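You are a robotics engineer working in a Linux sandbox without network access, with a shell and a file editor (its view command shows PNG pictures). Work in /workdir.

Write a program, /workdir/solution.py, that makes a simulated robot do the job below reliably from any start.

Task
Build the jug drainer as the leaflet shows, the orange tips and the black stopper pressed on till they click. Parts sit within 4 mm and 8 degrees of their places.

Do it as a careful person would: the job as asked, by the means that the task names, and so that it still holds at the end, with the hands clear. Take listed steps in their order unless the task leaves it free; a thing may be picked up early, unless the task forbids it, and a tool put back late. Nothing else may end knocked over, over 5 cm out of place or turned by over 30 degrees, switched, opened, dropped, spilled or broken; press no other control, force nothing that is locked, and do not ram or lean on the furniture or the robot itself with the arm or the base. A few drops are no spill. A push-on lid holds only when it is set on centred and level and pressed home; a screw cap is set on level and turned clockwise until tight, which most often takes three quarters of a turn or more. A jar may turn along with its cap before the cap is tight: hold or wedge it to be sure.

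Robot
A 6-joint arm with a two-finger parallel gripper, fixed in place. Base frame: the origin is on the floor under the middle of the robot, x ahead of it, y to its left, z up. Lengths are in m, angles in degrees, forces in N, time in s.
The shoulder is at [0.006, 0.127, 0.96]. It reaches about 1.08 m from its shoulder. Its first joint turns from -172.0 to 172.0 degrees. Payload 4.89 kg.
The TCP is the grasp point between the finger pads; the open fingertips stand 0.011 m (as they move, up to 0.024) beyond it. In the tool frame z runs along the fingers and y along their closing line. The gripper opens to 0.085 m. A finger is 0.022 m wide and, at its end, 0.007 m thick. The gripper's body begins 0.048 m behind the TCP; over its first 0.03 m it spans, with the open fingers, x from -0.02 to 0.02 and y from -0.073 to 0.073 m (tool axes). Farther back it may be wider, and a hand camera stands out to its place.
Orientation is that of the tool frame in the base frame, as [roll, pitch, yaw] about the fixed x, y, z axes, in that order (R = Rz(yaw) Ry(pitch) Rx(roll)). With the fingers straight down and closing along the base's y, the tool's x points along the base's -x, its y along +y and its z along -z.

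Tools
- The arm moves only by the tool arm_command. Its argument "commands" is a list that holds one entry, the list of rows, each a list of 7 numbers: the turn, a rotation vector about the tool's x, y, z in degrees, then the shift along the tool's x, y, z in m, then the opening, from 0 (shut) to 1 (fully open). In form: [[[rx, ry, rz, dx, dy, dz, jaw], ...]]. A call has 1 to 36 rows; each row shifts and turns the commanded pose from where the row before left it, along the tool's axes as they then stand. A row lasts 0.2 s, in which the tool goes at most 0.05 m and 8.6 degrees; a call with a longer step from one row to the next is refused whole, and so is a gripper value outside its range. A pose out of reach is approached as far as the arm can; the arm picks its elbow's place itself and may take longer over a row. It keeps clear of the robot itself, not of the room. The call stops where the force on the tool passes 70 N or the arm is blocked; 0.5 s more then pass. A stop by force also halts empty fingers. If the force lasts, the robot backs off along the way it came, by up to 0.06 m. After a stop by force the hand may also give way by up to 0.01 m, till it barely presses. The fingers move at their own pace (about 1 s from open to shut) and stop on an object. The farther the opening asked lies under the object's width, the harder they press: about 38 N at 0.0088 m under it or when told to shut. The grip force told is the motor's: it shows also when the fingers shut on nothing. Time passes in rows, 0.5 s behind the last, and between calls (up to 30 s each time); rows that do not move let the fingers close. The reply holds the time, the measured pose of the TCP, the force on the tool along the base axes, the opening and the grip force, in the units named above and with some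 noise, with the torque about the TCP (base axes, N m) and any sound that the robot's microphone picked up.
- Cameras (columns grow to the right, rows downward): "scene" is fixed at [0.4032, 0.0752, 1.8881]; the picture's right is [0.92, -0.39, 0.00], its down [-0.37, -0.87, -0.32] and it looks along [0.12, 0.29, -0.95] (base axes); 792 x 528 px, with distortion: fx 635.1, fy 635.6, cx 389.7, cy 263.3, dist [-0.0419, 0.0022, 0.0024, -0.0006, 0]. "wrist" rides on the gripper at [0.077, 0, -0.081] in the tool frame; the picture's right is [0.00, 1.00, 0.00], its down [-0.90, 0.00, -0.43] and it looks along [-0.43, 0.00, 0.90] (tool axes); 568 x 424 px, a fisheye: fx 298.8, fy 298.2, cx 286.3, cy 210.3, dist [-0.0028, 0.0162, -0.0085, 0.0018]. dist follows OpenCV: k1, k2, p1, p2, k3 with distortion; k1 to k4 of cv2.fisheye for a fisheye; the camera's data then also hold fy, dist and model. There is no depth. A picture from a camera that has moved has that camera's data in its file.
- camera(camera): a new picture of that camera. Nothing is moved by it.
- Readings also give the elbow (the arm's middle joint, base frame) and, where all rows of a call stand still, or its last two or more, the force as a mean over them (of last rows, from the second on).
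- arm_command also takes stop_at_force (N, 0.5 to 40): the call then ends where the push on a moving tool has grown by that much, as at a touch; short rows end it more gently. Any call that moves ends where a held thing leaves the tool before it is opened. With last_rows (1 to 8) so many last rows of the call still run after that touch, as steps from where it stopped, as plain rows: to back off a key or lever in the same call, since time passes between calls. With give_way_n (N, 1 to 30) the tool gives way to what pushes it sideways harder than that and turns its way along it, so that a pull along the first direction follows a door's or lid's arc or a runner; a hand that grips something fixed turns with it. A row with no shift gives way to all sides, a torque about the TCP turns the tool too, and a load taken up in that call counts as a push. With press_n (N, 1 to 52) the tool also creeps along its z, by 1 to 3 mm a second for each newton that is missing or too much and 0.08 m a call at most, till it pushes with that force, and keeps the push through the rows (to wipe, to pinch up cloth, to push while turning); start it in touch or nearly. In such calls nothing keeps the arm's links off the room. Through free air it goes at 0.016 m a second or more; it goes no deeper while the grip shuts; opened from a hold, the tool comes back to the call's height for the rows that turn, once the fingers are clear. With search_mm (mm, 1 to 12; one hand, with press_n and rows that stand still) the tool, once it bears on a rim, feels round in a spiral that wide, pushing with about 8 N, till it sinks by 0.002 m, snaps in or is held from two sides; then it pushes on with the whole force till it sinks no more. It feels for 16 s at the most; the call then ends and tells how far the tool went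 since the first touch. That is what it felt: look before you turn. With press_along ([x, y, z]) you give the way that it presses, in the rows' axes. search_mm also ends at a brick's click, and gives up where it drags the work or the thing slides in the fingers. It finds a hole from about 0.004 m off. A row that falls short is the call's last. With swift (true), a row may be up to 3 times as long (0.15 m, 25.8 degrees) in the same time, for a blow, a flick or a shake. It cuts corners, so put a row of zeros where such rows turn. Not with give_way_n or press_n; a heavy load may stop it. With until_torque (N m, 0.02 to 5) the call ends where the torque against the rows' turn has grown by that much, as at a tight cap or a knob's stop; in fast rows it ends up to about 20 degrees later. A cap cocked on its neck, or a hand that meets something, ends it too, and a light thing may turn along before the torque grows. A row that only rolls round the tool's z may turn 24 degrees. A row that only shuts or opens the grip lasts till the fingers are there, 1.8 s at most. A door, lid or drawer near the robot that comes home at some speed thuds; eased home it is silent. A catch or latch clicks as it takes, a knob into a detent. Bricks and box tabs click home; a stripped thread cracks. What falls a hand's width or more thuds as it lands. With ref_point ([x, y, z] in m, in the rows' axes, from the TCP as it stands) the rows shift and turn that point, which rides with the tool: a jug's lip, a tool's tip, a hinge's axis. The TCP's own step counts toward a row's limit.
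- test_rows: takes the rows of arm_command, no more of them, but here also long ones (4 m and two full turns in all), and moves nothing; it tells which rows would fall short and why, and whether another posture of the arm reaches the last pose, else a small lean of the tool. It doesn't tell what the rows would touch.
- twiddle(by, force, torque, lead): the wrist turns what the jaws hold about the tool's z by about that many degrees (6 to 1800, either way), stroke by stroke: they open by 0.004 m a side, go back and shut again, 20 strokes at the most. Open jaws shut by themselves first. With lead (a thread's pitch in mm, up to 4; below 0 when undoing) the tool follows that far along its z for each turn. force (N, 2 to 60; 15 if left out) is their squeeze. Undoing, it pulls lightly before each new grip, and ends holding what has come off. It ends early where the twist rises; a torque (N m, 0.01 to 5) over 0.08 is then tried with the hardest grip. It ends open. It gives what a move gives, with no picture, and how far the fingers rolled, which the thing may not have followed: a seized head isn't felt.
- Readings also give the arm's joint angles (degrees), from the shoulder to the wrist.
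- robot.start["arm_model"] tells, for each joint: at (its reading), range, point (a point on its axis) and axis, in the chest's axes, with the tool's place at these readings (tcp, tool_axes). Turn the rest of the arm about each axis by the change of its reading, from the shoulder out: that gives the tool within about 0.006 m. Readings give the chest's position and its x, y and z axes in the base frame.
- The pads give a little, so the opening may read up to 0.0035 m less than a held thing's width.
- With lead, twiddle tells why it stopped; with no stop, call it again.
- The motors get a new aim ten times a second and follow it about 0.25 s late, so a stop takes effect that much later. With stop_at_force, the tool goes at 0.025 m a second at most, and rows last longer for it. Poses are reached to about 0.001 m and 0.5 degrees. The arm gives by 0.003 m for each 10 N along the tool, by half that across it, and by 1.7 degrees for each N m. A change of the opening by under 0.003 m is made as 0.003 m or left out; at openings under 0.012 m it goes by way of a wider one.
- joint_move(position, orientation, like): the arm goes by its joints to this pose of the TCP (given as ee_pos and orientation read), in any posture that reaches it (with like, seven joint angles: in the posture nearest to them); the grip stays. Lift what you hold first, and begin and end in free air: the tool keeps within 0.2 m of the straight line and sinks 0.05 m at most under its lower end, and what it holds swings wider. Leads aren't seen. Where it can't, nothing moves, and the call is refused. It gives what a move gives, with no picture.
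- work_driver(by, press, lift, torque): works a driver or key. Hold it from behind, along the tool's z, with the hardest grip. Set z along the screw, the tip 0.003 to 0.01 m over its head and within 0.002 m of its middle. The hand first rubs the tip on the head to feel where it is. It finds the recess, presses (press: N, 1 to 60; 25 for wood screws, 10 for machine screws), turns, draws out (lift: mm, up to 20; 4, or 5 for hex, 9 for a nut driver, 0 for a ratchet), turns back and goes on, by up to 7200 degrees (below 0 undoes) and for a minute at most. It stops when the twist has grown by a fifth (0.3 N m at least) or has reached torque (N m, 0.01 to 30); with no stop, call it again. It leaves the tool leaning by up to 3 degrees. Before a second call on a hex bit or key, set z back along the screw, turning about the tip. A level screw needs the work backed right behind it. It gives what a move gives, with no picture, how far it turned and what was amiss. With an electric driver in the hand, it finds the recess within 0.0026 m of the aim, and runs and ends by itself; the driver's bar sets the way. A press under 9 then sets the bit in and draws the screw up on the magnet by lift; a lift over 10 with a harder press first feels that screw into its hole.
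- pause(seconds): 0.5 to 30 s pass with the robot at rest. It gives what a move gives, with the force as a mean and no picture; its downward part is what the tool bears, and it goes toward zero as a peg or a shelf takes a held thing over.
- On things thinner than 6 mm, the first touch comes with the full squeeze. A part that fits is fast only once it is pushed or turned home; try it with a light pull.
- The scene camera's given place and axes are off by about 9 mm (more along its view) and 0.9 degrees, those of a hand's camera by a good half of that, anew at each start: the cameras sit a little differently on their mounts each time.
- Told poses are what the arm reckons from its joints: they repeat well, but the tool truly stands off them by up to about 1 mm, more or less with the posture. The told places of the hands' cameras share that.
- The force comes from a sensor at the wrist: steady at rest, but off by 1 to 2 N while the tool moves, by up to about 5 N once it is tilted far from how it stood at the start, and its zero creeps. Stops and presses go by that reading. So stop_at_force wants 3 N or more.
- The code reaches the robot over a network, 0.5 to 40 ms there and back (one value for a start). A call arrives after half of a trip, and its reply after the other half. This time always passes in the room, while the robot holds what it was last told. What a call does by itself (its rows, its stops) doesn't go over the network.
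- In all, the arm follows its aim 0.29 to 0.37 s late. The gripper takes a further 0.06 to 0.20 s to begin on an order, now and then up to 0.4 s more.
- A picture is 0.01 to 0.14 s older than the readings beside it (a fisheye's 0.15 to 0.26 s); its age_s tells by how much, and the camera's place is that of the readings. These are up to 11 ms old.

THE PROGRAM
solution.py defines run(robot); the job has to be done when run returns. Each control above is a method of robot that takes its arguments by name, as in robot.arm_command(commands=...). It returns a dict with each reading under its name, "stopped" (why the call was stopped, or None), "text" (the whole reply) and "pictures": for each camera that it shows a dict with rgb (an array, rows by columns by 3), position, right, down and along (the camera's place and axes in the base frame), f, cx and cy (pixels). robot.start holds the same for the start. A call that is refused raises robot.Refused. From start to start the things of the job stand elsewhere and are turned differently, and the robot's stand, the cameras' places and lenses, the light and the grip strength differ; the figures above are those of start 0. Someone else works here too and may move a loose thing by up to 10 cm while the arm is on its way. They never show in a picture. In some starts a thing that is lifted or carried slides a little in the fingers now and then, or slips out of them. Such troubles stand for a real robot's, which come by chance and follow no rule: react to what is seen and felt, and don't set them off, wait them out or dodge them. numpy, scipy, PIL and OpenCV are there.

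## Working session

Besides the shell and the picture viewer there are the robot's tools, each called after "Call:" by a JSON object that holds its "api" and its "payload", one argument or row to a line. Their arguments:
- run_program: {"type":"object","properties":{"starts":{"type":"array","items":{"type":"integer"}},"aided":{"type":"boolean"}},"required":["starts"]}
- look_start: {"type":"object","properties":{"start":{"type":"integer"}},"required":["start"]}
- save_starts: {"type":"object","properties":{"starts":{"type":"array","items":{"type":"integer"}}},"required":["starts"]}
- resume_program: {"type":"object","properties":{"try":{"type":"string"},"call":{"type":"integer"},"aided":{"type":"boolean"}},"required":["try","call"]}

Start 0 reads:
clock: 0.0
ee_pos: [0.38, 0.2812, 1.0158]
orientation: [179.9, -0.1, -180.0]
ft_force: [0.0, 0.0, 0.0]
moment: [0.0, 0.0, 0.0]
finger_gap: 0.0852
grip_force: 0.1
joint angles: [22.9, -9.3, 0.0, 117.3, 108.0, 89.9, 22.9]
elbow: [-0.006, -0.02, 1.379]
chest position: [0.0001, -0.0, 0.96]
chest axes: [[1.0, 0.0002, 0.0], [-0.0002, 1.0, 0.0], [0.0, 0.0, 1.0]]
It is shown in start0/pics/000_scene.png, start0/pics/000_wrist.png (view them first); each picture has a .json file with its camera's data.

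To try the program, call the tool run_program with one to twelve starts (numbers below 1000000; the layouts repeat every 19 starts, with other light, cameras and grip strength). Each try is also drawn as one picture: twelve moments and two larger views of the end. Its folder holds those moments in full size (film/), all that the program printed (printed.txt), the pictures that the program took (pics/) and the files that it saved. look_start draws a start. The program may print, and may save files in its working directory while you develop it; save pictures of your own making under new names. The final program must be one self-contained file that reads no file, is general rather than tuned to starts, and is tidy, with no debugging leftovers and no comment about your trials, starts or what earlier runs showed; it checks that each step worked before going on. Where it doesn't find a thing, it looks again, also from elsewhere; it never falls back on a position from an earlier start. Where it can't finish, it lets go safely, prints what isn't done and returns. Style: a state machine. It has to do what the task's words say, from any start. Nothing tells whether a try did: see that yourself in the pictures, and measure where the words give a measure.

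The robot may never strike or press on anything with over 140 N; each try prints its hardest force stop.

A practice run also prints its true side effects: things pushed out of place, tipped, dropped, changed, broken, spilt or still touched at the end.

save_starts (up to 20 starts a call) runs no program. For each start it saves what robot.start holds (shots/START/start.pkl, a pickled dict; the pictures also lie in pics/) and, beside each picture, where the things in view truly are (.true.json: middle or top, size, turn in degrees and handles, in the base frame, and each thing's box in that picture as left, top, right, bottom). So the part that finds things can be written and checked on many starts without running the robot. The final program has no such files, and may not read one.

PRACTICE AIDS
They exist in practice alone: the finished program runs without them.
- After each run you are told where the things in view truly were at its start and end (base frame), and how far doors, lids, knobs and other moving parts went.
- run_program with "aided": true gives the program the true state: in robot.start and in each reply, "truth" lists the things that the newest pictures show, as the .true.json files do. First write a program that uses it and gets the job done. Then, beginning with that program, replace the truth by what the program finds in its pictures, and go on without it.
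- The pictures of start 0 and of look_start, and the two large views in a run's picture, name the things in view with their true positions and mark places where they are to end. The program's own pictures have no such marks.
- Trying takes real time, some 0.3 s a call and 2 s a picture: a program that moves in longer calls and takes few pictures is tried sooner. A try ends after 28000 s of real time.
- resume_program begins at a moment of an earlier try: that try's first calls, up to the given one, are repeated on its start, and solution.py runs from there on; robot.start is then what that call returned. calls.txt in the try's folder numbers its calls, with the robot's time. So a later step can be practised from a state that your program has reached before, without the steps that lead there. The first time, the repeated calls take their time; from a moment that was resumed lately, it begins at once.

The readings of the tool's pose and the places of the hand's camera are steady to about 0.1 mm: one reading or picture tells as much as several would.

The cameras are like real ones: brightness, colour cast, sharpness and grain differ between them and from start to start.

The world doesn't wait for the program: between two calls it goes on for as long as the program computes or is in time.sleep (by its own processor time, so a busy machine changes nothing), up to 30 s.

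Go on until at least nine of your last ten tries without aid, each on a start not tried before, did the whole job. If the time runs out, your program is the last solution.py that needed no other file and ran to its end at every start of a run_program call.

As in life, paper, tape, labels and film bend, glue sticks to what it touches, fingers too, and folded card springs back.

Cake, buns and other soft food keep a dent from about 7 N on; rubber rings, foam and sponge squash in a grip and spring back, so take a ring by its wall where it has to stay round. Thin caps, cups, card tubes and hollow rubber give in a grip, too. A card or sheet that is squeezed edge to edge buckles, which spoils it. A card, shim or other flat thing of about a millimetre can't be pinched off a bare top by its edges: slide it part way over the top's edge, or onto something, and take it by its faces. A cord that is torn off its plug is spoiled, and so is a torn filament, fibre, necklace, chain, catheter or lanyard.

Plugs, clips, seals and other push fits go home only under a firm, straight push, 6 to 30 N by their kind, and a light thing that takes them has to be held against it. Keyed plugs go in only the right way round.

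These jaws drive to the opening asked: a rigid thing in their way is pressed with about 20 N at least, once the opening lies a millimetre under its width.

```bash
cd /workdir; ls -laR . | head -50; cat start0/pics/*.json; nproc; python3 --version
```

```text
.:
total 16
drwxr-xr-x  4 agent agent 4096 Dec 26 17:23 .
drwxr-xr-x 22 root  root  4096 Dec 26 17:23 ..
drwxr-xr-x  2 agent agent 4096 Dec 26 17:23 pics
drwxr-xr-x  3 agent agent 4096 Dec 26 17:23 start0

./pics:
total 8
drwxr-xr-x 2 agent agent 4096 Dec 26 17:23 .
drwxr-xr-x 4 agent agent 4096 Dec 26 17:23 ..

./start0:
total 12
drwxr-xr-x 3 agent agent 4096 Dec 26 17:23 .
drwxr-xr-x 4 agent agent 4096 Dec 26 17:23 ..
drwxr-xr-x 2 agent agent 4096 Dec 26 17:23 pics

./start0/pics:
total 888
drwxr-xr-x 2 agent agent   4096 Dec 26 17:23 .
drwxr-xr-x 3 agent agent   4096 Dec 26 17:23 ..
-rw-r--r-- 1 agent agent    277 Jan  1  1970 000_scene.json
-rw-r--r-- 1 agent agent 565713 Jan  1  1970 000_scene.png
-rw-r--r-- 1 agent agent    273 Jan  1  1970 000_wrist.json
-rw-r--r-- 1 agent agent 322722 Jan  1  1970 000_wrist.png
{"position": [0.4032, 0.0752, 1.8881], "right": [0.9218, -0.3877, 0.0], "down": [-0.3678, -0.8744, -0.3164], "along": [0.1227, 0.2917, -0.9486], "f": 635.1, "cx": 389.7, "cy": 263.3, "fy": 635.6, "dist": [-0.0419, 0.0022, 0.0024, -0.0006, 0], "model": "radial", "age_s": 0.061}{"position": [0.3032, 0.2809, 1.0976], "right": [-0.0005, 1.0, 0.0022], "down": [0.9034, -0.0005, 0.4287], "along": [0.4287, 0.0022, -0.9034], "f": 298.8, "cx": 286.3, "cy": 210.3, "fy": 298.2, "dist": [-0.0028, 0.0162, -0.0085, 0.0018], "model": "fisheye", "age_s": 0.166}2
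Python 3.13.15
```

View /workdir/start0/pics/000_scene.png

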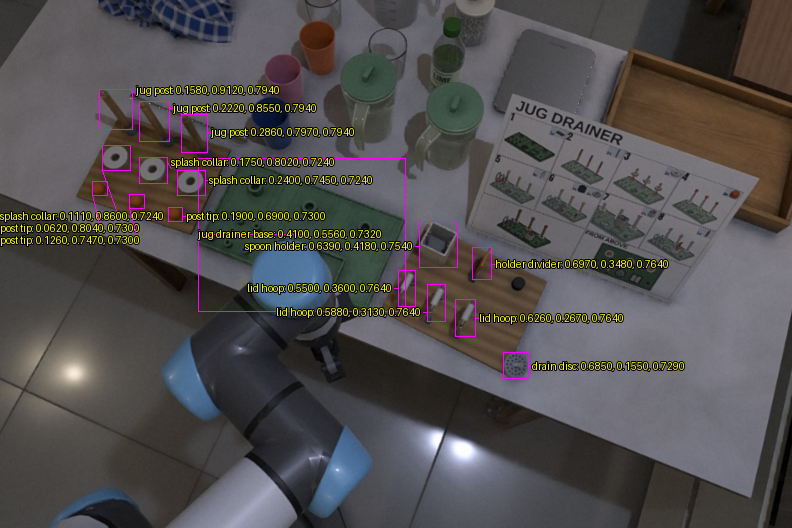

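View /workdir/start0/pics/000_wrist.png

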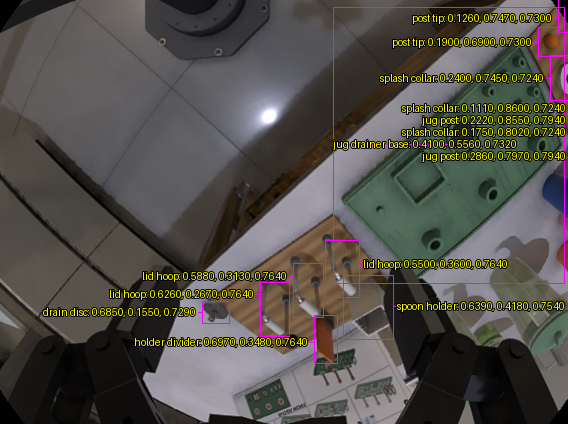

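Call:
{"api": "save_starts", "payload": {
  "starts": [0,1,2,3,4,5,6,7,8,9,10,11,12,13,14,15,16,17,18]
}}

```text
shots/0: start.pkl, pics/000_scene.true.json, pics/000_wrist.true.json
shots/1: start.pkl, pics/000_scene.true.json, pics/000_wrist.true.json
shots/2: start.pkl, pics/000_scene.true.json, pics/000_wrist.true.json
shots/3: start.pkl, pics/000_scene.true.json, pics/000_wrist.true.json
shots/4: start.pkl, pics/000_scene.true.json, pics/000_wrist.true.json
shots/5: start.pkl, pics/000_scene.true.json, pics/000_wrist.true.json
shots/6: start.pkl, pics/000_scene.true.json, pics/000_wrist.true.json
shots/7: start.pkl, pics/000_scene.true.json, pics/000_wrist.true.json
shots/8: start.pkl, pics/000_scene.true.json, pics/000_wrist.true.json
shots/9: start.pkl, pics/000_scene.true.json, pics/000_wrist.true.json
shots/10: start.pkl, pics/000_scene.true.json, pics/000_wrist.true.json
shots/11: start.pkl, pics/000_scene.true.json, pics/000_wrist.true.json
shots/12: start.pkl, pics/000_scene.true.json, pics/000_wrist.true.json
shots/13: start.pkl, pics/000_scene.true.json, pics/000_wrist.true.json
shots/14: start.pkl, pics/000_scene.true.json, pics/000_wrist.true.json
shots/15: start.pkl, pics/000_scene.true.json, pics/000_wrist.true.json
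shots/16: start.pkl, pics/000_scene.true.json, pics/000_wrist.true.json
shots/17: start.pkl, pics/000_scene.true.json, pics/000_wrist.true.json
shots/18: start.pkl, pics/000_scene.true.json, pics/000_wrist.true.json
```

Call:
{"api": "look_start", "payload": {
  "start": 1
}}

```text
clock: 0.0
ee_pos: [0.3155, 0.4786, 0.9856]
orientation: [180.0, 0.0, -180.0]
ft_force: [0.0, 0.0, 0.0]
moment: [0.0, 0.0, 0.0]
finger_gap: 0.0851
grip_force: 0.1
joint angles: [47.6, 8.7, 0.0, 104.2, 112.9, 90.0, 47.6]
elbow: [0.0981, 0.0521, 1.38]
chest position: [0.0001, 0.0001, 0.9602]
chest axes: [[1.0, 0.0002, 0.0], [-0.0002, 1.0, 0.0], [0.0, 0.0, 1.0]]
pictures: runs/002_start1/pics/000_scene.png, runs/002_start1/pics/000_wrist.png
```

```bash
cd /workdir; ls -R shots/0; cat shots/0/pics/000_scene.true.json; echo; python3 -c "
import pickle
d=pickle.load(open('shots/0/start.pkl','rb'))
for k,v in d.items():
    if k=='pictures':
        for c,p in v.items(): print(c,{a:(b if a!='rgb' else b.shape) for a,b in p.items()})
    else: print(k,v)
"; pip list 2>/dev/null
```

```text
shots/0:
pics
start.pkl

shots/0/pics:
000_scene.json
000_scene.png
000_scene.true.json
000_wrist.json
000_wrist.png
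000_wrist.true.json
{"time_s": 0.0, "things": [{"name": "jug drainer base", "centre": [0.41, 0.556, 0.732], "size": [0.36, 0.2, 0.044], "yaw": -45.0, "tilt": 0, "foot_top_z": [0.71, 0.754], "box": [198, 158, 405, 311]}, {"name": "jug post", "centre": [0.158, 0.912, 0.794], "size": [0.016, 0.016, 0.15], "yaw": -132.0, "tilt": 0, "foot_top_z": [0.719, 0.869], "box": [99, 89, 132, 129]}, {"name": "splash collar", "centre": [0.111, 0.86, 0.724], "size": [0.052, 0.052, 0.01], "yaw": -132.0, "tilt": 0, "foot_top_z": [0.719, 0.729], "box": [102, 145, 130, 170]}, {"name": "lid hoop", "centre": [0.626, 0.267, 0.764], "size": [0.012, 0.06, 0.091], "yaw": 130.0, "tilt": 0, "foot_top_z": [0.719, 0.81], "box": [455, 299, 475, 336]}, {"name": "jug post", "centre": [0.222, 0.855, 0.794], "size": [0.016, 0.016, 0.15], "yaw": -132.0, "tilt": 0, "foot_top_z": [0.719, 0.869], "box": [139, 101, 169, 141]}, {"name": "splash collar", "centre": [0.175, 0.802, 0.724], "size": [0.052, 0.052, 0.01], "yaw": -132.0, "tilt": 0, "foot_top_z": [0.719, 0.729], "box": [139, 157, 167, 183]}, {"name": "lid hoop", "centre": [0.588, 0.313, 0.764], "size": [0.012, 0.06, 0.091], "yaw": 130.0, "tilt": 0, "foot_top_z": [0.719, 0.81], "box": [427, 284, 445, 321]}, {"name": "jug post", "centre": [0.286, 0.797, 0.794], "size": [0.016, 0.016, 0.15], "yaw": -132.0, "tilt": 0, "foot_top_z": [0.719, 0.869], "box": [181, 114, 207, 152]}, {"name": "splash collar", "centre": [0.24, 0.745, 0.724], "size": [0.052, 0.052, 0.01], "yaw": -132.0, "tilt": 0, "foot_top_z": [0.719, 0.729], "box": [177, 170, 205, 195]}, {"name": "lid hoop", "centre": [0.55, 0.36, 0.764], "size": [0.012, 0.06, 0.091], "yaw": 130.0, "tilt": 0, "foot_top_z": [0.719, 0.81], "box": [398, 270, 415, 306]}, {"name": "drain disc", "centre": [0.685, 0.155,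 0.729], "size": [0.048, 0.048, 0.026], "yaw": 107.0, "tilt": 16, "foot_top_z": [0.708, 0.75], "box": [503, 352, 528, 378]}, {"name": "spoon holder", "centre": [0.639, 0.418, 0.754], "size": [0.052, 0.052, 0.07], "yaw": 40.0, "tilt": 0, "foot_top_z": [0.719, 0.789], "box": [419, 221, 457, 267]}, {"name": "holder divider", "centre": [0.697, 0.348, 0.764], "size": [0.004, 0.045, 0.09], "yaw": 130.0, "tilt": 3, "foot_top_z": [0.719, 0.809], "box": [472, 247, 491, 279]}, {"name": "post tip", "centre": [0.062, 0.804, 0.73], "size": [0.024, 0.024, 0.022], "yaw": -132.0, "tilt": 0, "foot_top_z": [0.719, 0.741], "box": [92, 181, 107, 195]}, {"name": "post tip", "centre": [0.126, 0.747, 0.73], "size": [0.024, 0.024, 0.022], "yaw": -132.0, "tilt": 0, "foot_top_z": [0.719, 0.741], "box": [129, 194, 144, 208]}, {"name": "post tip", "centre": [0.19, 0.69, 0.73], "size": [0.024, 0.024, 0.022], "yaw": -132.0, "tilt": 0, "foot_top_z": [0.719, 0.741], "box": [168, 207, 182, 221]}]}
stopped None
text clock: 0.0
ee_pos: [0.38, 0.2812, 1.0158]
orientation: [179.9, -0.1, -180.0]
ft_force: [0.0, 0.0, 0.0]
moment: [0.0, 0.0, 0.0]
finger_gap: 0.0852
grip_force: 0.1
joint angles: [22.9, -9.3, 0.0, 117.3, 108.0, 89.9, 22.9]
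elbow: [-0.006, -0.02, 1.379]
chest position: [0.0001, -0.0, 0.96]
chest axes: [[1.0, 0.0002, 0.0], [-0.0002, 1.0, 0.0], [0.0, 0.0, 1.0]]
clock 0.0
ee_pos [0.38, 0.2812, 1.0158]
orientation [179.9, -0.1, -180.0]
ft_force [0.0, 0.0, 0.0]
moment [0.0, 0.0, 0.0]
finger_gap 0.0852
grip_force 0.1
joint angles [22.9, -9.3, 0.0, 117.3, 108.0, 89.9, 22.9]
elbow [-0.006, -0.02, 1.379]
chest position [0.0001, -0.0, 0.96]
chest axes [[1.0, 0.0002, 0.0], [-0.0002, 1.0, 0.0], [0.0, 0.0, 1.0]]
scene {'position': array([0.4032, 0.0752, 1.8881]), 'right': array([ 0.9218, -0.3877,  0.    ]), 'down': array([-0.3678, -0.8744, -0.3164]), 'along': array([ 0.1227,  0.2917, -0.9486]), 'f': 635.1, 'cx': 389.7, 'cy': 263.3, 'fy': 635.6, 'dist': array([-0.0419,  0.0022,  0.0024, -0.0006,  0.    ]), 'model': 'radial', 'age_s': 0.061, 'rgb': (528, 792, 3)}
wrist {'position': array([0.3032, 0.2809, 1.0976]), 'right': array([-5.0e-04,  1.0e+00,  2.2e-03]), 'down': array([ 9.034e-01, -5.000e-04,  4.287e-01]), 'along': array([ 0.4287,  0.0022, -0.9034]), 'f': 298.8, 'cx': 286.3, 'cy': 210.3, 'fy': 298.2, 'dist': array([-0.0028,  0.0162, -0.0085,  0.0018]), 'model': 'fisheye', 'age_s': 0.166, 'rgb': (424, 568, 3)}
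arm_model {'at': [22.89, -9.26, 0.0, 117.3, 108.0, 89.9, 22.87], 'range': [[-170.0, 170.0], [-95.0, 112.0], [0.0, 0.0], [2.0, 164.0], [-66.0, 273.0], [-170.0, 170.0], [-175.0, 175.0]], 'point': [[0.06, 0.0, 0.0], [0.0063, 0.1271, 0.0], [0.0063, 0.1271, 0.0], [-0.0057, -0.0202, 0.4195], [0.3377, 0.1248, 0.2981], [0.2883, 0.2418, 0.2981], [0.3803, 0.2808, 0.198]], 'axis': [[0.0, 0.0, 1.0], [-0.3889, 0.9213, 0.0], [0.0, 0.0, 0.0], [-0.3889, 0.9213, 0.0], [0.3889, -0.9213, 0.0], [-0.9213, -0.3889, 0.0007], [-0.0013, 0.0013, -1.0]], 'slides': [False, False, False, False, False, False, False], 'tcp': [0.3801, 0.281, 0.056], 'tool_axes': [[-1.0, -0.0003, 0.0013], [-0.0003, 1.0, 0.0013], [-0.0013, 0.0013, -1.0]]}
```

View /workdir/runs/002_start1/pics/000_scene.png

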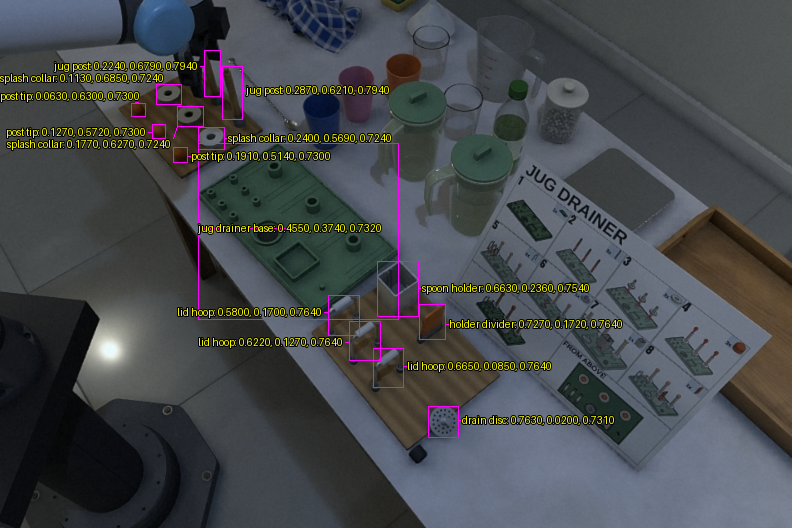

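View /workdir/shots/0/pics/000_scene.png

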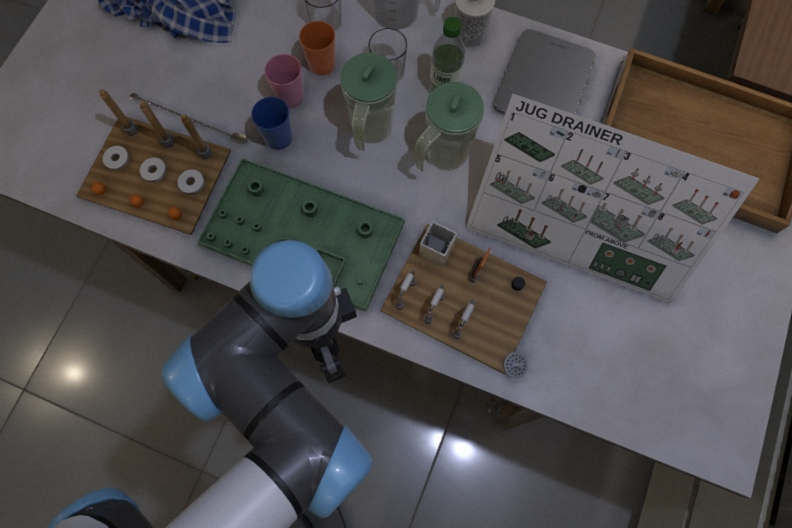

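```bash
cd /workdir; mkdir -p dev view; cat > dev/mont.py <<'E'
import cv2,numpy as np,sys
def mont(files,out,cols=2,scale=1.0,gain=False):
    ims=[]
    for f in files:
        im=cv2.imread(f) if isinstance(f,str) else f
        if gain: im=np.clip(im*(230/np.percentile(im,99)),0,255).astype(np.uint8)
        if scale!=1: im=cv2.resize(im,None,fx=scale,fy=scale,interpolation=cv2.INTER_AREA if scale<1 else cv2.INTER_CUBIC)
        ims.append(im)
    h=max(i.shape[0] for i in ims);w=max(i.shape[1] for i in ims)
    rows=(len(ims)+cols-1)//cols
    M=np.zeros((rows*h,cols*w,3),np.uint8)
    for k,i in enumerate(ims):
        M[k//cols*h:k//cols*h+i.shape[0],k%cols*w:k%cols*w+i.shape[1]]=i
    cv2.imwrite(out,M)
E
python3 -c "
import sys;sys.path.insert(0,'dev')
from mont import *
mont([f'shots/{i}/pics/000_scene.png' for i in range(2,11)],'view/m1.png',3,0.8)
mont([f'shots/{i}/pics/000_scene.png' for i in range(11,19)],'view/m2.png',3,0.8)
import json,pickle
for i in range(19):
    d=pickle.load(open(f'shots/{i}/start.pkl','rb'))
    t=json.load(open(f'shots/{i}/pics/000_scene.true.json'))['things']
    print(i,d['ee_pos'],d['orientation'],d['chest position'],d['pictures']['scene']['position'],d['joint angles'])
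    seen=set()
    for x in t:
        if x['name'] in seen: continue
        seen.add(x['name'])
        print('    ',x['name'],x['centre'],x['yaw'],x['tilt'],x['foot_top_z'], x['size'] if x['name'] not in ('jug post','splash collar','lid hoop','post tip') else '')
" | cut -c1-200 | head -100
```

```text
0 [0.38, 0.2812, 1.0158] [179.9, -0.1, -180.0] [0.0001, -0.0, 0.96] [0.4032 0.0752 1.8881] [22.9, -9.3, 0.0, 117.3, 108.0, 89.9, 22.9]
     jug drainer base [0.41, 0.556, 0.732] -45.0 0 [0.71, 0.754] [0.36, 0.2, 0.044]
     jug post [0.158, 0.912, 0.794] -132.0 0 [0.719, 0.869] 
     splash collar [0.111, 0.86, 0.724] -132.0 0 [0.719, 0.729] 
     lid hoop [0.626, 0.267, 0.764] 130.0 0 [0.719, 0.81] 
     drain disc [0.685, 0.155, 0.729] 107.0 16 [0.708, 0.75] [0.048, 0.048, 0.026]
     spoon holder [0.639, 0.418, 0.754] 40.0 0 [0.719, 0.789] [0.052, 0.052, 0.07]
     holder divider [0.697, 0.348, 0.764] 130.0 3 [0.719, 0.809] [0.004, 0.045, 0.09]
     post tip [0.062, 0.804, 0.73] -132.0 0 [0.719, 0.741] 
1 [0.3155, 0.4786, 0.9856] [180.0, 0.0, -180.0] [0.0001, 0.0001, 0.9602] [ 0.7173 -0.3276  1.7479] [47.6, 8.7, 0.0, 104.2, 112.9, 90.0, 47.6]
     jug drainer base [0.455, 0.374, 0.732] -41.0 0 [0.71, 0.754] [0.36, 0.2, 0.044]
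     jug post [0.16, 0.736, 0.794] -132.0 0 [0.719, 0.869] 
     splash collar [0.113, 0.685, 0.724] -132.0 0 [0.719, 0.729] 
     lid hoop [0.665, 0.085, 0.764] 135.0 0 [0.719, 0.81] 
     drain disc [0.763, 0.02, 0.731] -134.0 23 [0.709, 0.752] [0.048, 0.048, 0.026]
     spoon holder [0.663, 0.236, 0.754] 45.0 0 [0.719, 0.789] [0.052, 0.052, 0.07]
     holder divider [0.727, 0.172, 0.764] 135.0 3 [0.719, 0.809] [0.004, 0.045, 0.09]
     post tip [0.063, 0.63, 0.73] -132.0 0 [0.719, 0.741] 
2 [0.5602, -0.0017, 1.0368] [180.0, 0.0, -180.0] [0.0001, -0.0001, 0.9601] [-0.377   0.712   1.4049] [-15.7, 0.6, 0.0, 105.1, 105.7, 90.0, -15.7]
     jug drainer base [0.531, 0.514, 0.732] -46.0 0 [0.71, 0.754] [0.36, 0.2, 0.044]
     jug post [0.221, 0.876, 0.794] -133.0 0 [0.719, 0.869] 
     splash collar [0.174, 0.824, 0.724] -133.0 0 [0.719, 0.729] 
     lid hoop [0.732, 0.214, 0.764] 132.0 0 [0.719, 0.81] 
     drain disc [0.838, 0.151, 0.73] -108.0 20 [0.707, 0.753] [0.048, 0.048, 0.026]
     spoon holder [0.738, 0.365, 0.754] 42.0 0 [0.719, 0.789] [0.052, 0.052, 0.07]
     holder divider [0.799, 0.298, 0.764] 132.0 3 [0.719, 0.809] [0.004, 0.045, 0.09]
     post tip [0.124, 0.77, 0.73] -133.0 0 [0.719, 0.741] 
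3 [0.1681, 0.4928, 1.0378] [180.0, 0.0, 180.0] [-0.0, -0.0002, 0.9598] [-0.0316  0.2163  1.8765] [62.2, 1.2, 0.0, 104.4, 105.6, 90.0, 62.2]
     jug drainer base [0.373, 0.435, 0.732] -40.0 0 [0.71, 0.754] [0.36, 0.2, 0.044]
     jug post [0.109, 0.812, 0.794] -143.0 0 [0.719, 0.869] 
     splash collar [0.053, 0.77, 0.724] -143.0 0 [0.719, 0.729] 
     lid hoop [0.594, 0.156, 0.764] 135.0 0 [0.719, 0.81] 
     drain disc [0.687, 0.067, 0.728] 177.0 13 [0.707, 0.748] [0.048, 0.048, 0.026]
     spoon holder [0.593, 0.307, 0.754] 45.0 0 [0.719, 0.789] [0.052, 0.052, 0.07]
     holder divider [0.657, 0.243, 0.764] 135.0 3 [0.719, 0.809] [0.004, 0.045, 0.09]
     post tip [-0.006, 0.725, 0.73] -143.0 0 [0.719, 0.741] 
4 [0.522, -0.0772, 0.9969] [-180.0, 0.0, -180.0] [-0.0, -0.0, 0.9601] [0.1125 0.192  1.9027] [-26.1, -2.0, 0.0, 113.8, 111.8, 90.0, -26.2]
     jug drainer base [0.532, 0.378, 0.732] -43.0 0 [0.71, 0.754] [0.36, 0.2, 0.044]
     jug post [0.246, 0.757, 0.794] -139.0 0 [0.719, 0.869] 
     splash collar [0.194, 0.71, 0.724] -139.0 0 [0.719, 0.729] 
     lid hoop [0.74, 0.078, 0.764] 134.0 0 [0.719, 0.81] 
     drain disc [0.85, -0.037, 0.723] -120.0 0 [0.71, 0.736] [0.048, 0.048, 0.026]
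     spoon holder [0.74, 0.229, 0.754] 44.0 0 [0.719, 0.789] [0.052, 0.052, 0.07]
     holder divider [0.803, 0.165, 0.764] 134.0 3 [0.719, 0.809] [0.004, 0.045, 0.09]
     post tip [0.138, 0.661, 0.73] -139.0 0 [0.719, 0.741] 
5 [0.4928, 0.2663, 0.9999] [-180.0, 0.0, 180.0] [-0.0, 0.0001, 0.96] [0.3566 0.0231 1.9065] [16.3, 3.4, 0.0, 107.9, 111.3, 90.0, 16.3]
     jug drainer base [0.424, 0.492, 0.732] -45.0 0 [0.71, 0.754] [0.36, 0.2, 0.044]
     jug post [0.143, 0.828, 0.794] -130.0 0 [0.719, 0.869] 
     splash collar [0.098, 0.774, 0.724] -130.0 0 [0.719, 0.729] 
     lid hoop [0.626, 0.181, 0.764] 124.0 0 [0.719, 0.81] 
     drain disc [0.718, 0.112, 0.732] 120.0 0 [0.719, 0.745] [0.048, 0.048, 0.026]
     spoon holder [0.654, 0.33, 0.754] 34.0 0 [0.719, 0.789] [0.052, 0.052, 0.07]
     holder divider [0.705, 0.254, 0.764] 124.0 3 [0.719, 0.809] [0.004, 0.045, 0.09]
     post tip [0.05, 0.717, 0.73] -130.0 0 [0.719, 0.741] 
6 [0.5188, 0.2099, 0.9617] [-180.0, 0.0, 179.9] [-0.0001, -0.0001, 0.9601] [ 0.5781 -0.2791  1.7587] [9.2, 5.2, 0.0, 112.1, 117.2, 90.0, 9.3]
     jug drainer base [0.418, 0.493, 0.732] -44.0 0 [0.71, 0.754] [0.36, 0.2, 0.044]
     jug post [0.138, 0.86, 0.794] -135.0 0 [0.719, 0.869] 
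     splash collar [0.089, 0.81, 0.724] -135.0 0 [0.719, 0.729] 
     lid hoop [0.629, 0.191, 0.764] 135.0 0 [0.719, 0.81] 
     drain disc [0.687, 0.116, 0.732] -168.0 0 [0.719, 0.745] [0.048, 0.048, 0.026]
     spoon holder [0.628, 0.342, 0.754] 45.0 0 [0.719, 0.789] [0.052, 0.052, 0.07]
     holder divider [0.692, 0.278, 0.764] 135.0 3 [0.719, 0.809] [0.004, 0.045, 0.09]
     post tip [0.037, 0.757, 0.73] -135.0 0 [0.719, 0.741] 
7 [0.3106, 0.3918, 1.0292] [180.0, 0.1, -180.0] [-0.0001, 0.0001, 0.9601] [0.1707 0.0551 1.8899] [40.7, -4.1, 0.0, 110.8, 106.8, 90.0, 40.7]
     jug drainer base [0.397, 0.456, 0.732] -45.0 0 [0.71, 0.754] [0.36, 0.2, 0.044]
     jug post [0.125, 0.803, 0.794] -132.0 0 [0.719, 0.869] 
     splash collar [0.078, 0.751, 0.724] -132.0 0 [0.719, 0.729] 
     lid hoop [0.594, 0.156, 0.764] 135.0 0 [0.719, 0.81] 
     drain disc [0.751, 0.06, 0.723] 88.0 0 [0.71, 0.736] [0.048, 0.048, 0.026]
     spoon holder [0.592, 0.307, 0.754] 45.0 0 [0.719, 0.789] [0.052, 0.052, 0.07]
     holder divider [0.657, 0.243, 0.764] 135.0 3 [0.719, 0.809] [0.004, 0.045, 0.09]
     post tip [0.029, 0.696, 0.73] -132.0 0 [0.719, 0.741] 
8 [0.4375, 0.2536, 0.9873] [-180.0, 0.1, 180.0] [-0.0001, 0.0001, 0.96] [0.3814 0.0245 1.891 ] [16.8, -3.5, 0.0, 116.7, 113.4, 90.0, 16.8]
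     jug drainer base [0.465, 0.526, 0.732] -45.0 0 [0.71, 0.754] [0.36, 0.2, 0.044]
     jug post [0.194, 0.873, 0.794] -143.0 0 [0.719, 0.869] 
     splash collar [0.137, 0.831, 0.724] -143.0 0 [0.719, 0.729] 
     lid hoop [0.665, 0.226, 0.764] 135.0 0 [0.719, 0.81] 
     drain disc [0.823, 0.154, 0.723] 55.0 0 [0.71, 0.736] [0.048, 0.048, 0.026]
     spoon holder [0.663, 0.378, 0.754] 45.0 0 [0.719, 0.789] [0.052, 0.052, 0.07]
     holder divider [0.727, 0.314, 0.764] 135.0 3 [0.719, 0.809] [0.004, 0.045, 0.09]
     post tip [0.078, 0.787, 0.73] -143.0 0 [0.719, 0.741] 
9 [0.4252, 0.3418, 0.9585] [180.0, -0.1, -180.0] [0.0002, 0.0, 0.9597] [-0.6548  0.8869  1.5767] [27.5, 4.8, 0.0, 113.0, 117.8, 90.0, 27.5]
     jug drainer base [0.502, 0.573, 0.732] -45.0 0 [0.71, 0.754] [0.36, 0.2, 0.044]
     jug post [0.215, 0.912, 0.794] -137.0 0 [0.719, 0.869] 
     splash collar [0.164, 0.864, 0.724] -137.0 0 [0.719, 0.729] 
     lid hoop [0.692, 0.253, 0.764] 138.0 0 [0.719, 0.81] 
     drain disc [0.937, 0.192, 0.723] -165.0 0 [0.71, 0.736] [0.048, 0.048, 0.026]
     spoon holder [0.683, 0.404, 0.754] 48.0 0 [0.719, 0.789] [0.052, 0.052, 0.07]
     holder divider [0.75, 0.343, 0.764] 138.0 3 [0.719, 0.809] [0.004, 0.045, 0.09]
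     post tip [0.11, 0.814, 0.73] -137.0 0 [0.719, 0.741] 
10 [0.5893, -0.1649, 0.9876] [-180.0, -0.1, -179.9] [0.0, -0.0001, 0.9601] [0.1562 0.0764 1.8813] [-31.3, 10.2, 0.0, 102.0, 112.2, 90.0, -31.4]
     jug drainer base [0.531, 0.38, 0.732] -43.0 0 [0.71, 0.754] [0.36, 0.2, 0.044]
     jug post [0.262, 0.724, 0.794] -130.0 0 [0.719, 0.869] 
     splash collar [0.217, 0.67, 0.724] -130.0 0 [0.719, 0.729] 
     lid hoop [0.735, 0.085, 0.764] 135.0 0 [0.719, 0.81] 
     drain disc [0.763, 0.046, 0.732] -37.0 0 [0.719, 0.745] [0.048, 0.048, 0.026]
     spoon holder [0.734, 0.236, 0.754] 45.0 0 [0.719, 0.789] [0.052, 0.052, 0.07]
     holder divider [0.798, 0.172, 0.764] 135.0 3 [0.719, 0.809] [0.004, 0.045, 0.09]
     post tip [0.17, 0.614, 0.73] -130.0 0 [0.719, 0.741] 
11 [0.3157, 0.3162, 1.0025] [-180.0, 0.0, 179.8] [-0.0, -0.0002, 0.9601] [ 0.227  -0.0076  1.887 ] [31.8, -11.6, 0.0, 121.2, 109.7, 90.0, 32.0]
```

View /workdir/view/m1.png

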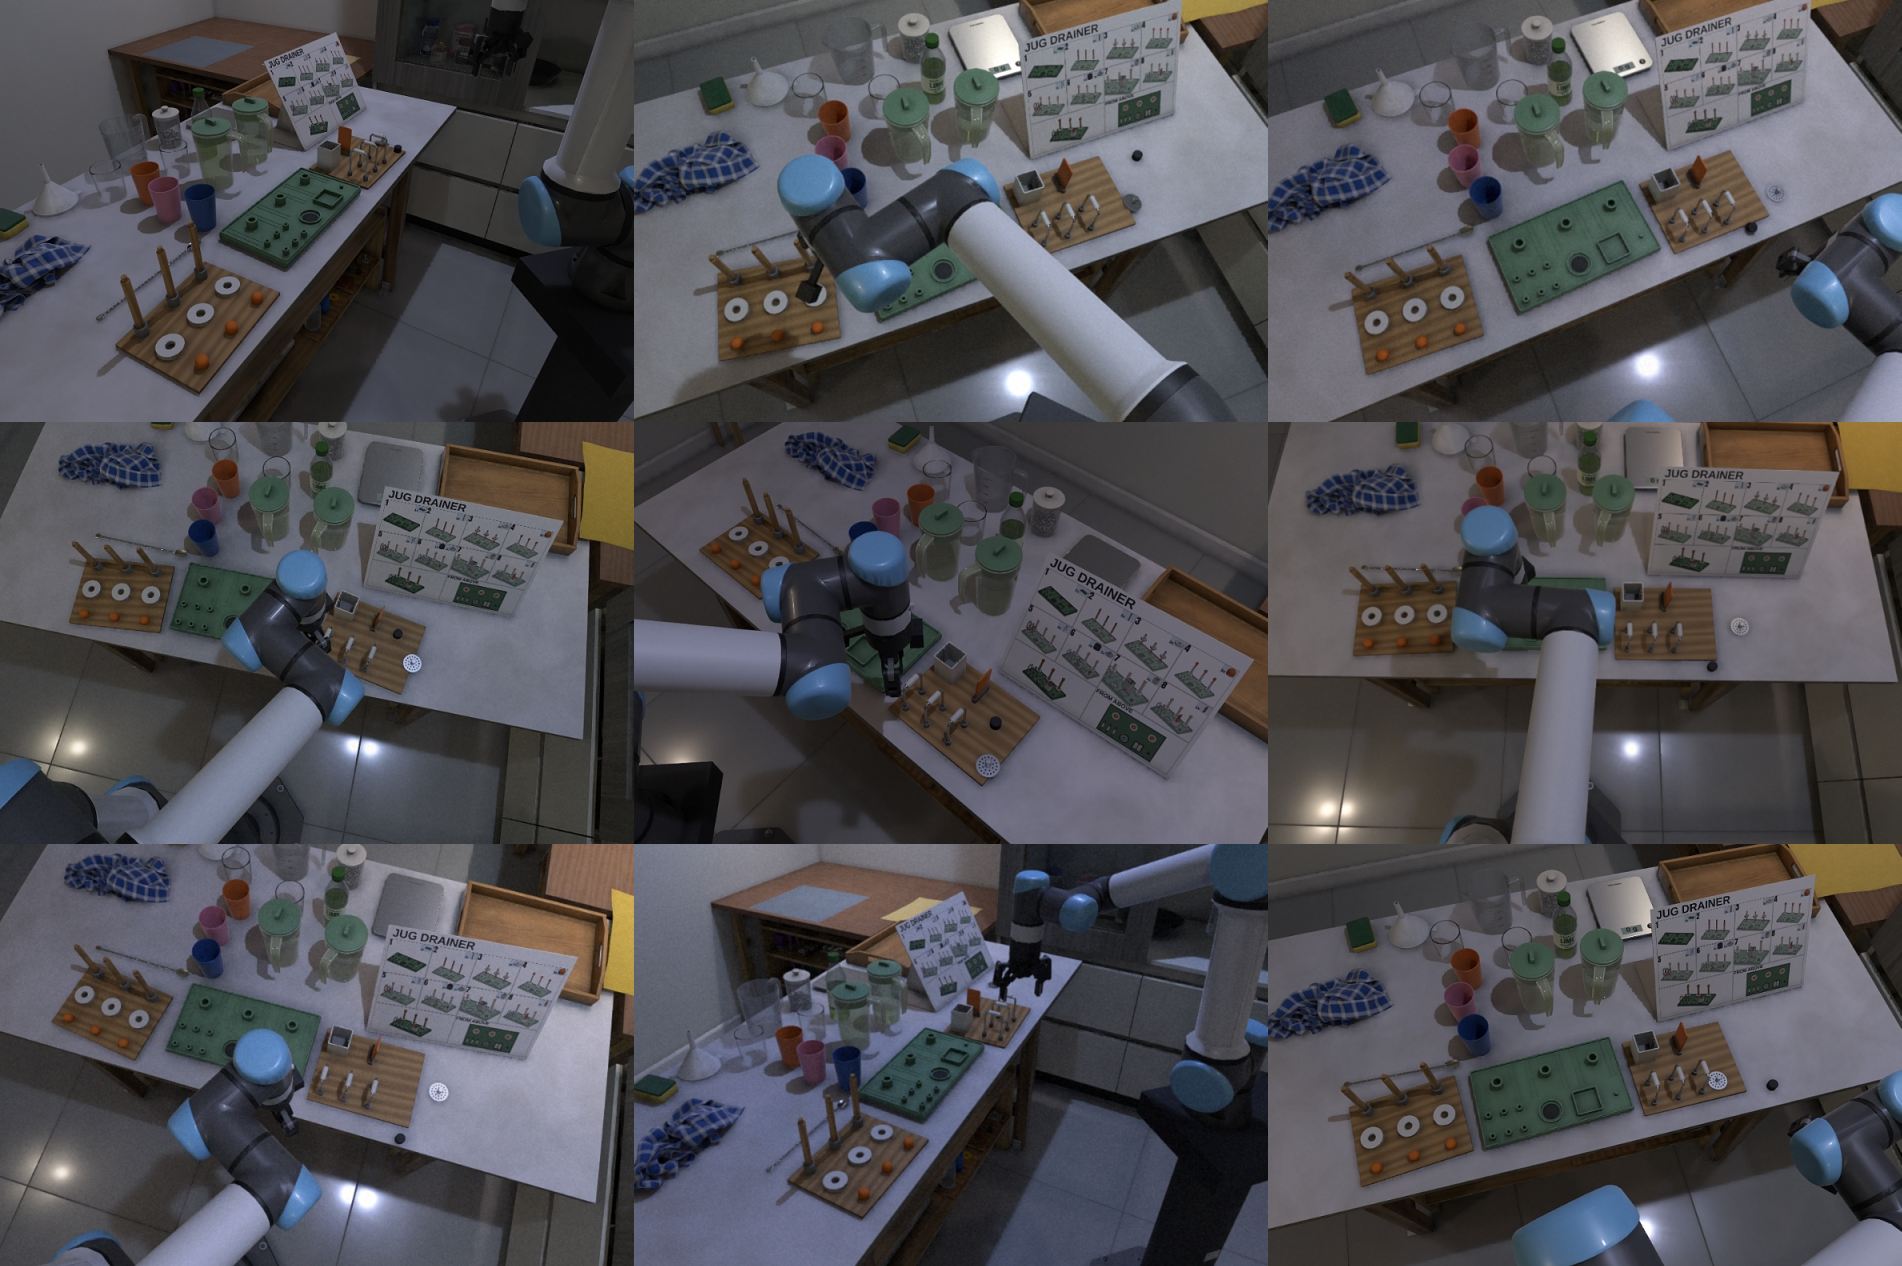

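View /workdir/view/m2.png

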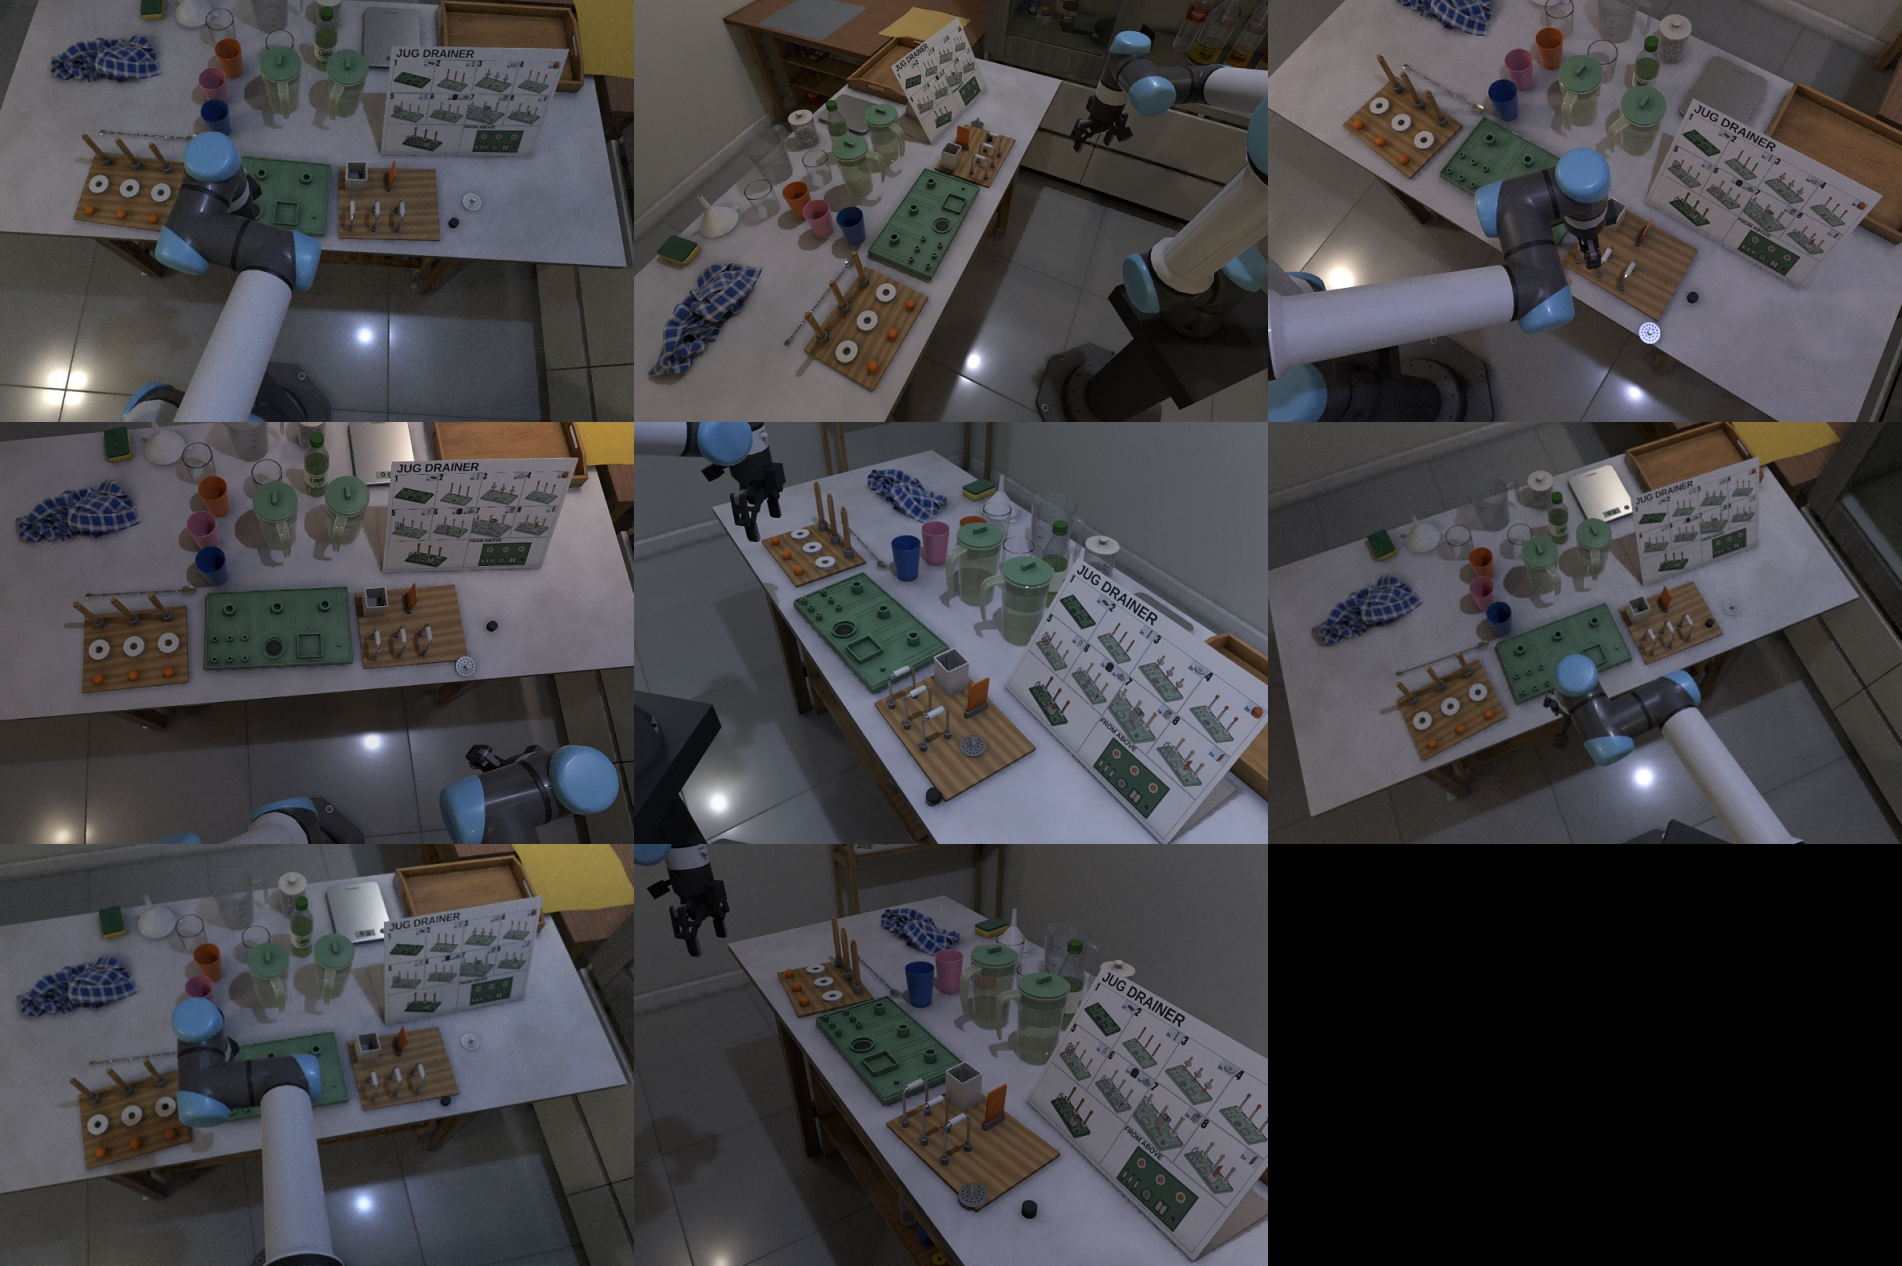

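```bash
cd /workdir; cat > dev/geo.py <<'E'
import numpy as np, cv2, json, pickle
from scipy.spatial.transform import Rotation as Rot
def camload(png):
    c=json.load(open(png[:-4]+'.json')); c['rgb']=cv2.imread(png)[:,:,::-1].copy()
    return c
def axes(c): return np.array([c['right'],c['down'],c['along']],float)
def project(c,P):
    P=np.atleast_2d(np.asarray(P,float)); q=(P-np.array(c['position']))@axes(c).T
    K=np.array([[c['f'],0,c['cx']],[0,c['fy'],c['cy']],[0,0,1]]);d=np.array(c['dist'],float)
    if c['model']=='fisheye':
        r=np.hypot(q[:,0],q[:,1])+1e-12; t=np.arctan2(r,q[:,2]); td=t*(1+d[0]*t**2+d[1]*t**4+d[2]*t**6+d[3]*t**8)
        return np.c_[c['cx']+c['f']*td*q[:,0]/r,c['cy']+c['fy']*td*q[:,1]/r]
    return cv2.projectPoints(q,np.zeros(3),np.zeros(3),K,d)[0][:,0]
def ray(c,px):
    px=np.atleast_2d(np.asarray(px,float))
    K=np.array([[c['f'],0,c['cx']],[0,c['fy'],c['cy']],[0,0,1]]);d=np.array(c['dist'],float)
    if c['model']=='fisheye': n=cv2.fisheye.undistortPoints(px[:,None],K,d)[:,0]
    else: n=cv2.undistortPoints(px[:,None],K,d)[:,0]
    v=np.c_[n,np.ones(len(n))]@axes(c)
    return v/np.linalg.norm(v,axis=1)[:,None]
def onz(c,px,z):
    v=ray(c,px);p=np.array(c['position']);return p+v*((z-p[2])/v[:,2])[:,None]
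def triang(cs,pxs):
    A=np.zeros((3,3));b=np.zeros(3)
    for c,px in zip(cs,pxs):
        v=ray(c,px)[0];M=np.eye(3)-np.outer(v,v);A+=M;b+=M@np.array(c['position'])
    return np.linalg.solve(A,b)
E
python3 -c "
import sys;sys.path.insert(0,'dev')
from geo import *
np.set_printoptions(precision=3,suppress=True)
c=camload('shots/0/pics/000_scene.png')
B=onz(c,[(467,228),(671,301)],0.71);print(B)
R=np.array([[.7071,-.7071,0],[.7071,.7071,0],[0,0,1]])
print((B-[.41,.556,0])@R.T)
for z in (.9,.95,1.0): print(z,(onz(c,[(513,94),(757,178)],z)-[.41,.556,0])@R.T)
print('table edge',(onz(c,[(0,193),(750,496)],.71)-[.41,.556,0])@R.T)
for i in range(19):
    t=json.load(open(f'shots/{i}/pics/000_scene.true.json'))['things']
    s=str(i)
    for n in ['jug drainer base','splash collar','lid hoop','drain disc']:
        x=[a for a in t if a['name']==n]
        if not x: s+=' none';continue
        p=np.mean([a['centre'] for a in x],0)@R.T
        s+=' | %s %d %.3f %.3f y%d'%(n[:6],len(x),p[0],p[1],x[0]['yaw'])
    s+=' t%d z%.3f'%(x[0]['tilt'],p[2])
    print(s, sorted(set(a['name'] for a in t))[-2:], len(t))
"

```

```text
[[0.727 0.446 0.71 ]
 [1.028 0.156 0.71 ]]
[[0.302 0.146 0.71 ]
 [0.719 0.154 0.71 ]]
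0.9 [[0.296 0.344 0.9  ]
 [0.746 0.349 0.9  ]]
0.95 [[0.298 0.31  0.95 ]
 [0.725 0.314 0.95 ]]
1.0 [[0.3   0.275 1.   ]
 [0.704 0.279 1.   ]]
table edge [[-0.617 -0.142  0.71 ]
 [ 0.942 -0.141  0.71 ]]
0 | jug dr 1 -0.103 0.683 y-45 | splash 3 -0.443 0.691 y-132 | lid ho 3 0.194 0.637 y130 | drain  1 0.375 0.594 y107 t16 z0.729 ['splash collar', 'spoon holder'] 16
1 | jug dr 1 0.057 0.586 y-41 | splash 3 -0.318 0.568 y-132 | lid ho 3 0.350 0.530 y135 | drain  1 0.525 0.554 y-134 t23 z0.731 ['splash collar', 'spoon holder'] 16
2 | jug dr 1 0.012 0.739 y-46 | splash 3 -0.374 0.709 y-133 | lid ho 3 0.307 0.672 y132 | drain  1 0.486 0.699 y-108 t20 z0.730 ['splash collar', 'spoon holder'] 16
3 | jug dr 1 -0.044 0.571 y-40 | splash 3 -0.422 0.570 y-143 | lid ho 3 0.250 0.530 y135 | drain  1 0.438 0.533 y177 t13 z0.728 ['splash collar', 'spoon holder'] 16
4 | jug dr 1 0.109 0.643 y-43 | splash 3 -0.279 0.634 y-139 | lid ho 3 0.408 0.579 y134 | drain  1 0.627 0.575 y-120 t0 z0.723 ['splash collar', 'spoon holder'] 16
5 | jug dr 1 -0.048 0.648 y-45 | splash 3 -0.392 0.624 y-130 | lid ho 3 0.256 0.583 y124 | drain  1 0.429 0.587 y120 t0 z0.732 ['splash collar', 'spoon holder'] 16
6 | jug dr 1 -0.053 0.644 y-44 | splash 3 -0.424 0.637 y-135 | lid ho 3 0.250 0.580 y135 | drain  1 0.404 0.568 y-168 t0 z0.732 ['splash collar', 'spoon holder'] 16
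7 | jug dr 1 -0.042 0.603 y-45 | splash 3 -0.390 0.591 y-132 | lid ho 3 0.250 0.530 y135 | drain  1 0.489 0.573 y88 t0 z0.723 ['splash collar', 'spoon holder'] 16
8 | jug dr 1 -0.043 0.701 y-45 | splash 3 -0.405 0.672 y-143 | lid ho 3 0.250 0.630 y135 | drain  1 0.473 0.691 y55 t0 z0.723 ['splash collar', 'spoon holder'] 16
9 | jug dr 1 -0.050 0.760 y-45 | splash 3 -0.409 0.725 y-137 | lid ho 3 0.250 0.665 y138 | drain  1 0.527 0.798 y-165 t0 z0.723 ['splash collar', 'spoon holder'] 16
10 | jug dr 1 0.107 0.644 y-43 | splash 3 -0.235 0.635 y-130 | lid ho 3 0.400 0.580 y135 | drain  1 0.507 0.572 y-37 t0 z0.732 ['splash collar', 'spoon holder'] 16
11 | jug dr 1 -0.010 0.621 y-48 | splash 3 -0.358 0.613 y-140 | lid ho 3 0.289 0.565 y137 | drain  1 0.548 0.631 y157 t0 z0.723 ['splash collar', 'spoon holder'] 16
12 | jug dr 1 0.056 0.749 y-44 | splash 3 -0.296 0.734 y-136 | lid ho 3 0.350 0.680 y135 | drain  1 0.542 0.791 y162 t12 z0.727 ['splash collar', 'spoon holder'] 16
13 | jug dr 1 0.050 0.660 y-45 | splash 3 -0.309 0.630 y-142 | lid ho 3 0.350 0.580 y135 | drain  1 0.515 0.499 y-107 t0 z0.723 ['splash collar', 'spoon holder'] 16
14 | jug dr 1 0.009 0.651 y-47 | splash 3 -0.351 0.633 y-134 | lid ho 3 0.300 0.580 y135 | drain  1 0.459 0.513 y101 t14 z0.728 ['splash collar', 'spoon holder'] 16
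15 | jug dr 1 -0.101 0.575 y-40 | splash 3 -0.476 0.596 y-134 | lid ho 3 0.200 0.530 y135 | drain  1 0.305 0.582 y-51 t0 z0.732 ['splash collar', 'spoon holder'] 16
16 | jug dr 1 -0.050 0.760 y-45 | splash 3 -0.411 0.724 y-129 | lid ho 3 0.250 0.680 y135 | drain  1 0.486 0.699 y-178 t0 z0.723 ['splash collar', 'spoon holder'] 16
17 | jug dr 1 0.050 0.610 y-45 | splash 3 -0.321 0.565 y-129 | lid ho 3 0.350 0.530 y135 | drain  1 0.594 0.621 y69 t0 z0.723 ['splash collar', 'spoon holder'] 16
18 | jug dr 1 -0.003 0.791 y-45 | splash 3 -0.354 0.781 y-142 | lid ho 3 0.310 0.729 y141 | drain  1 0.457 0.709 y-3 t0 z0.732 ['splash collar', 'spoon holder'] 16
```

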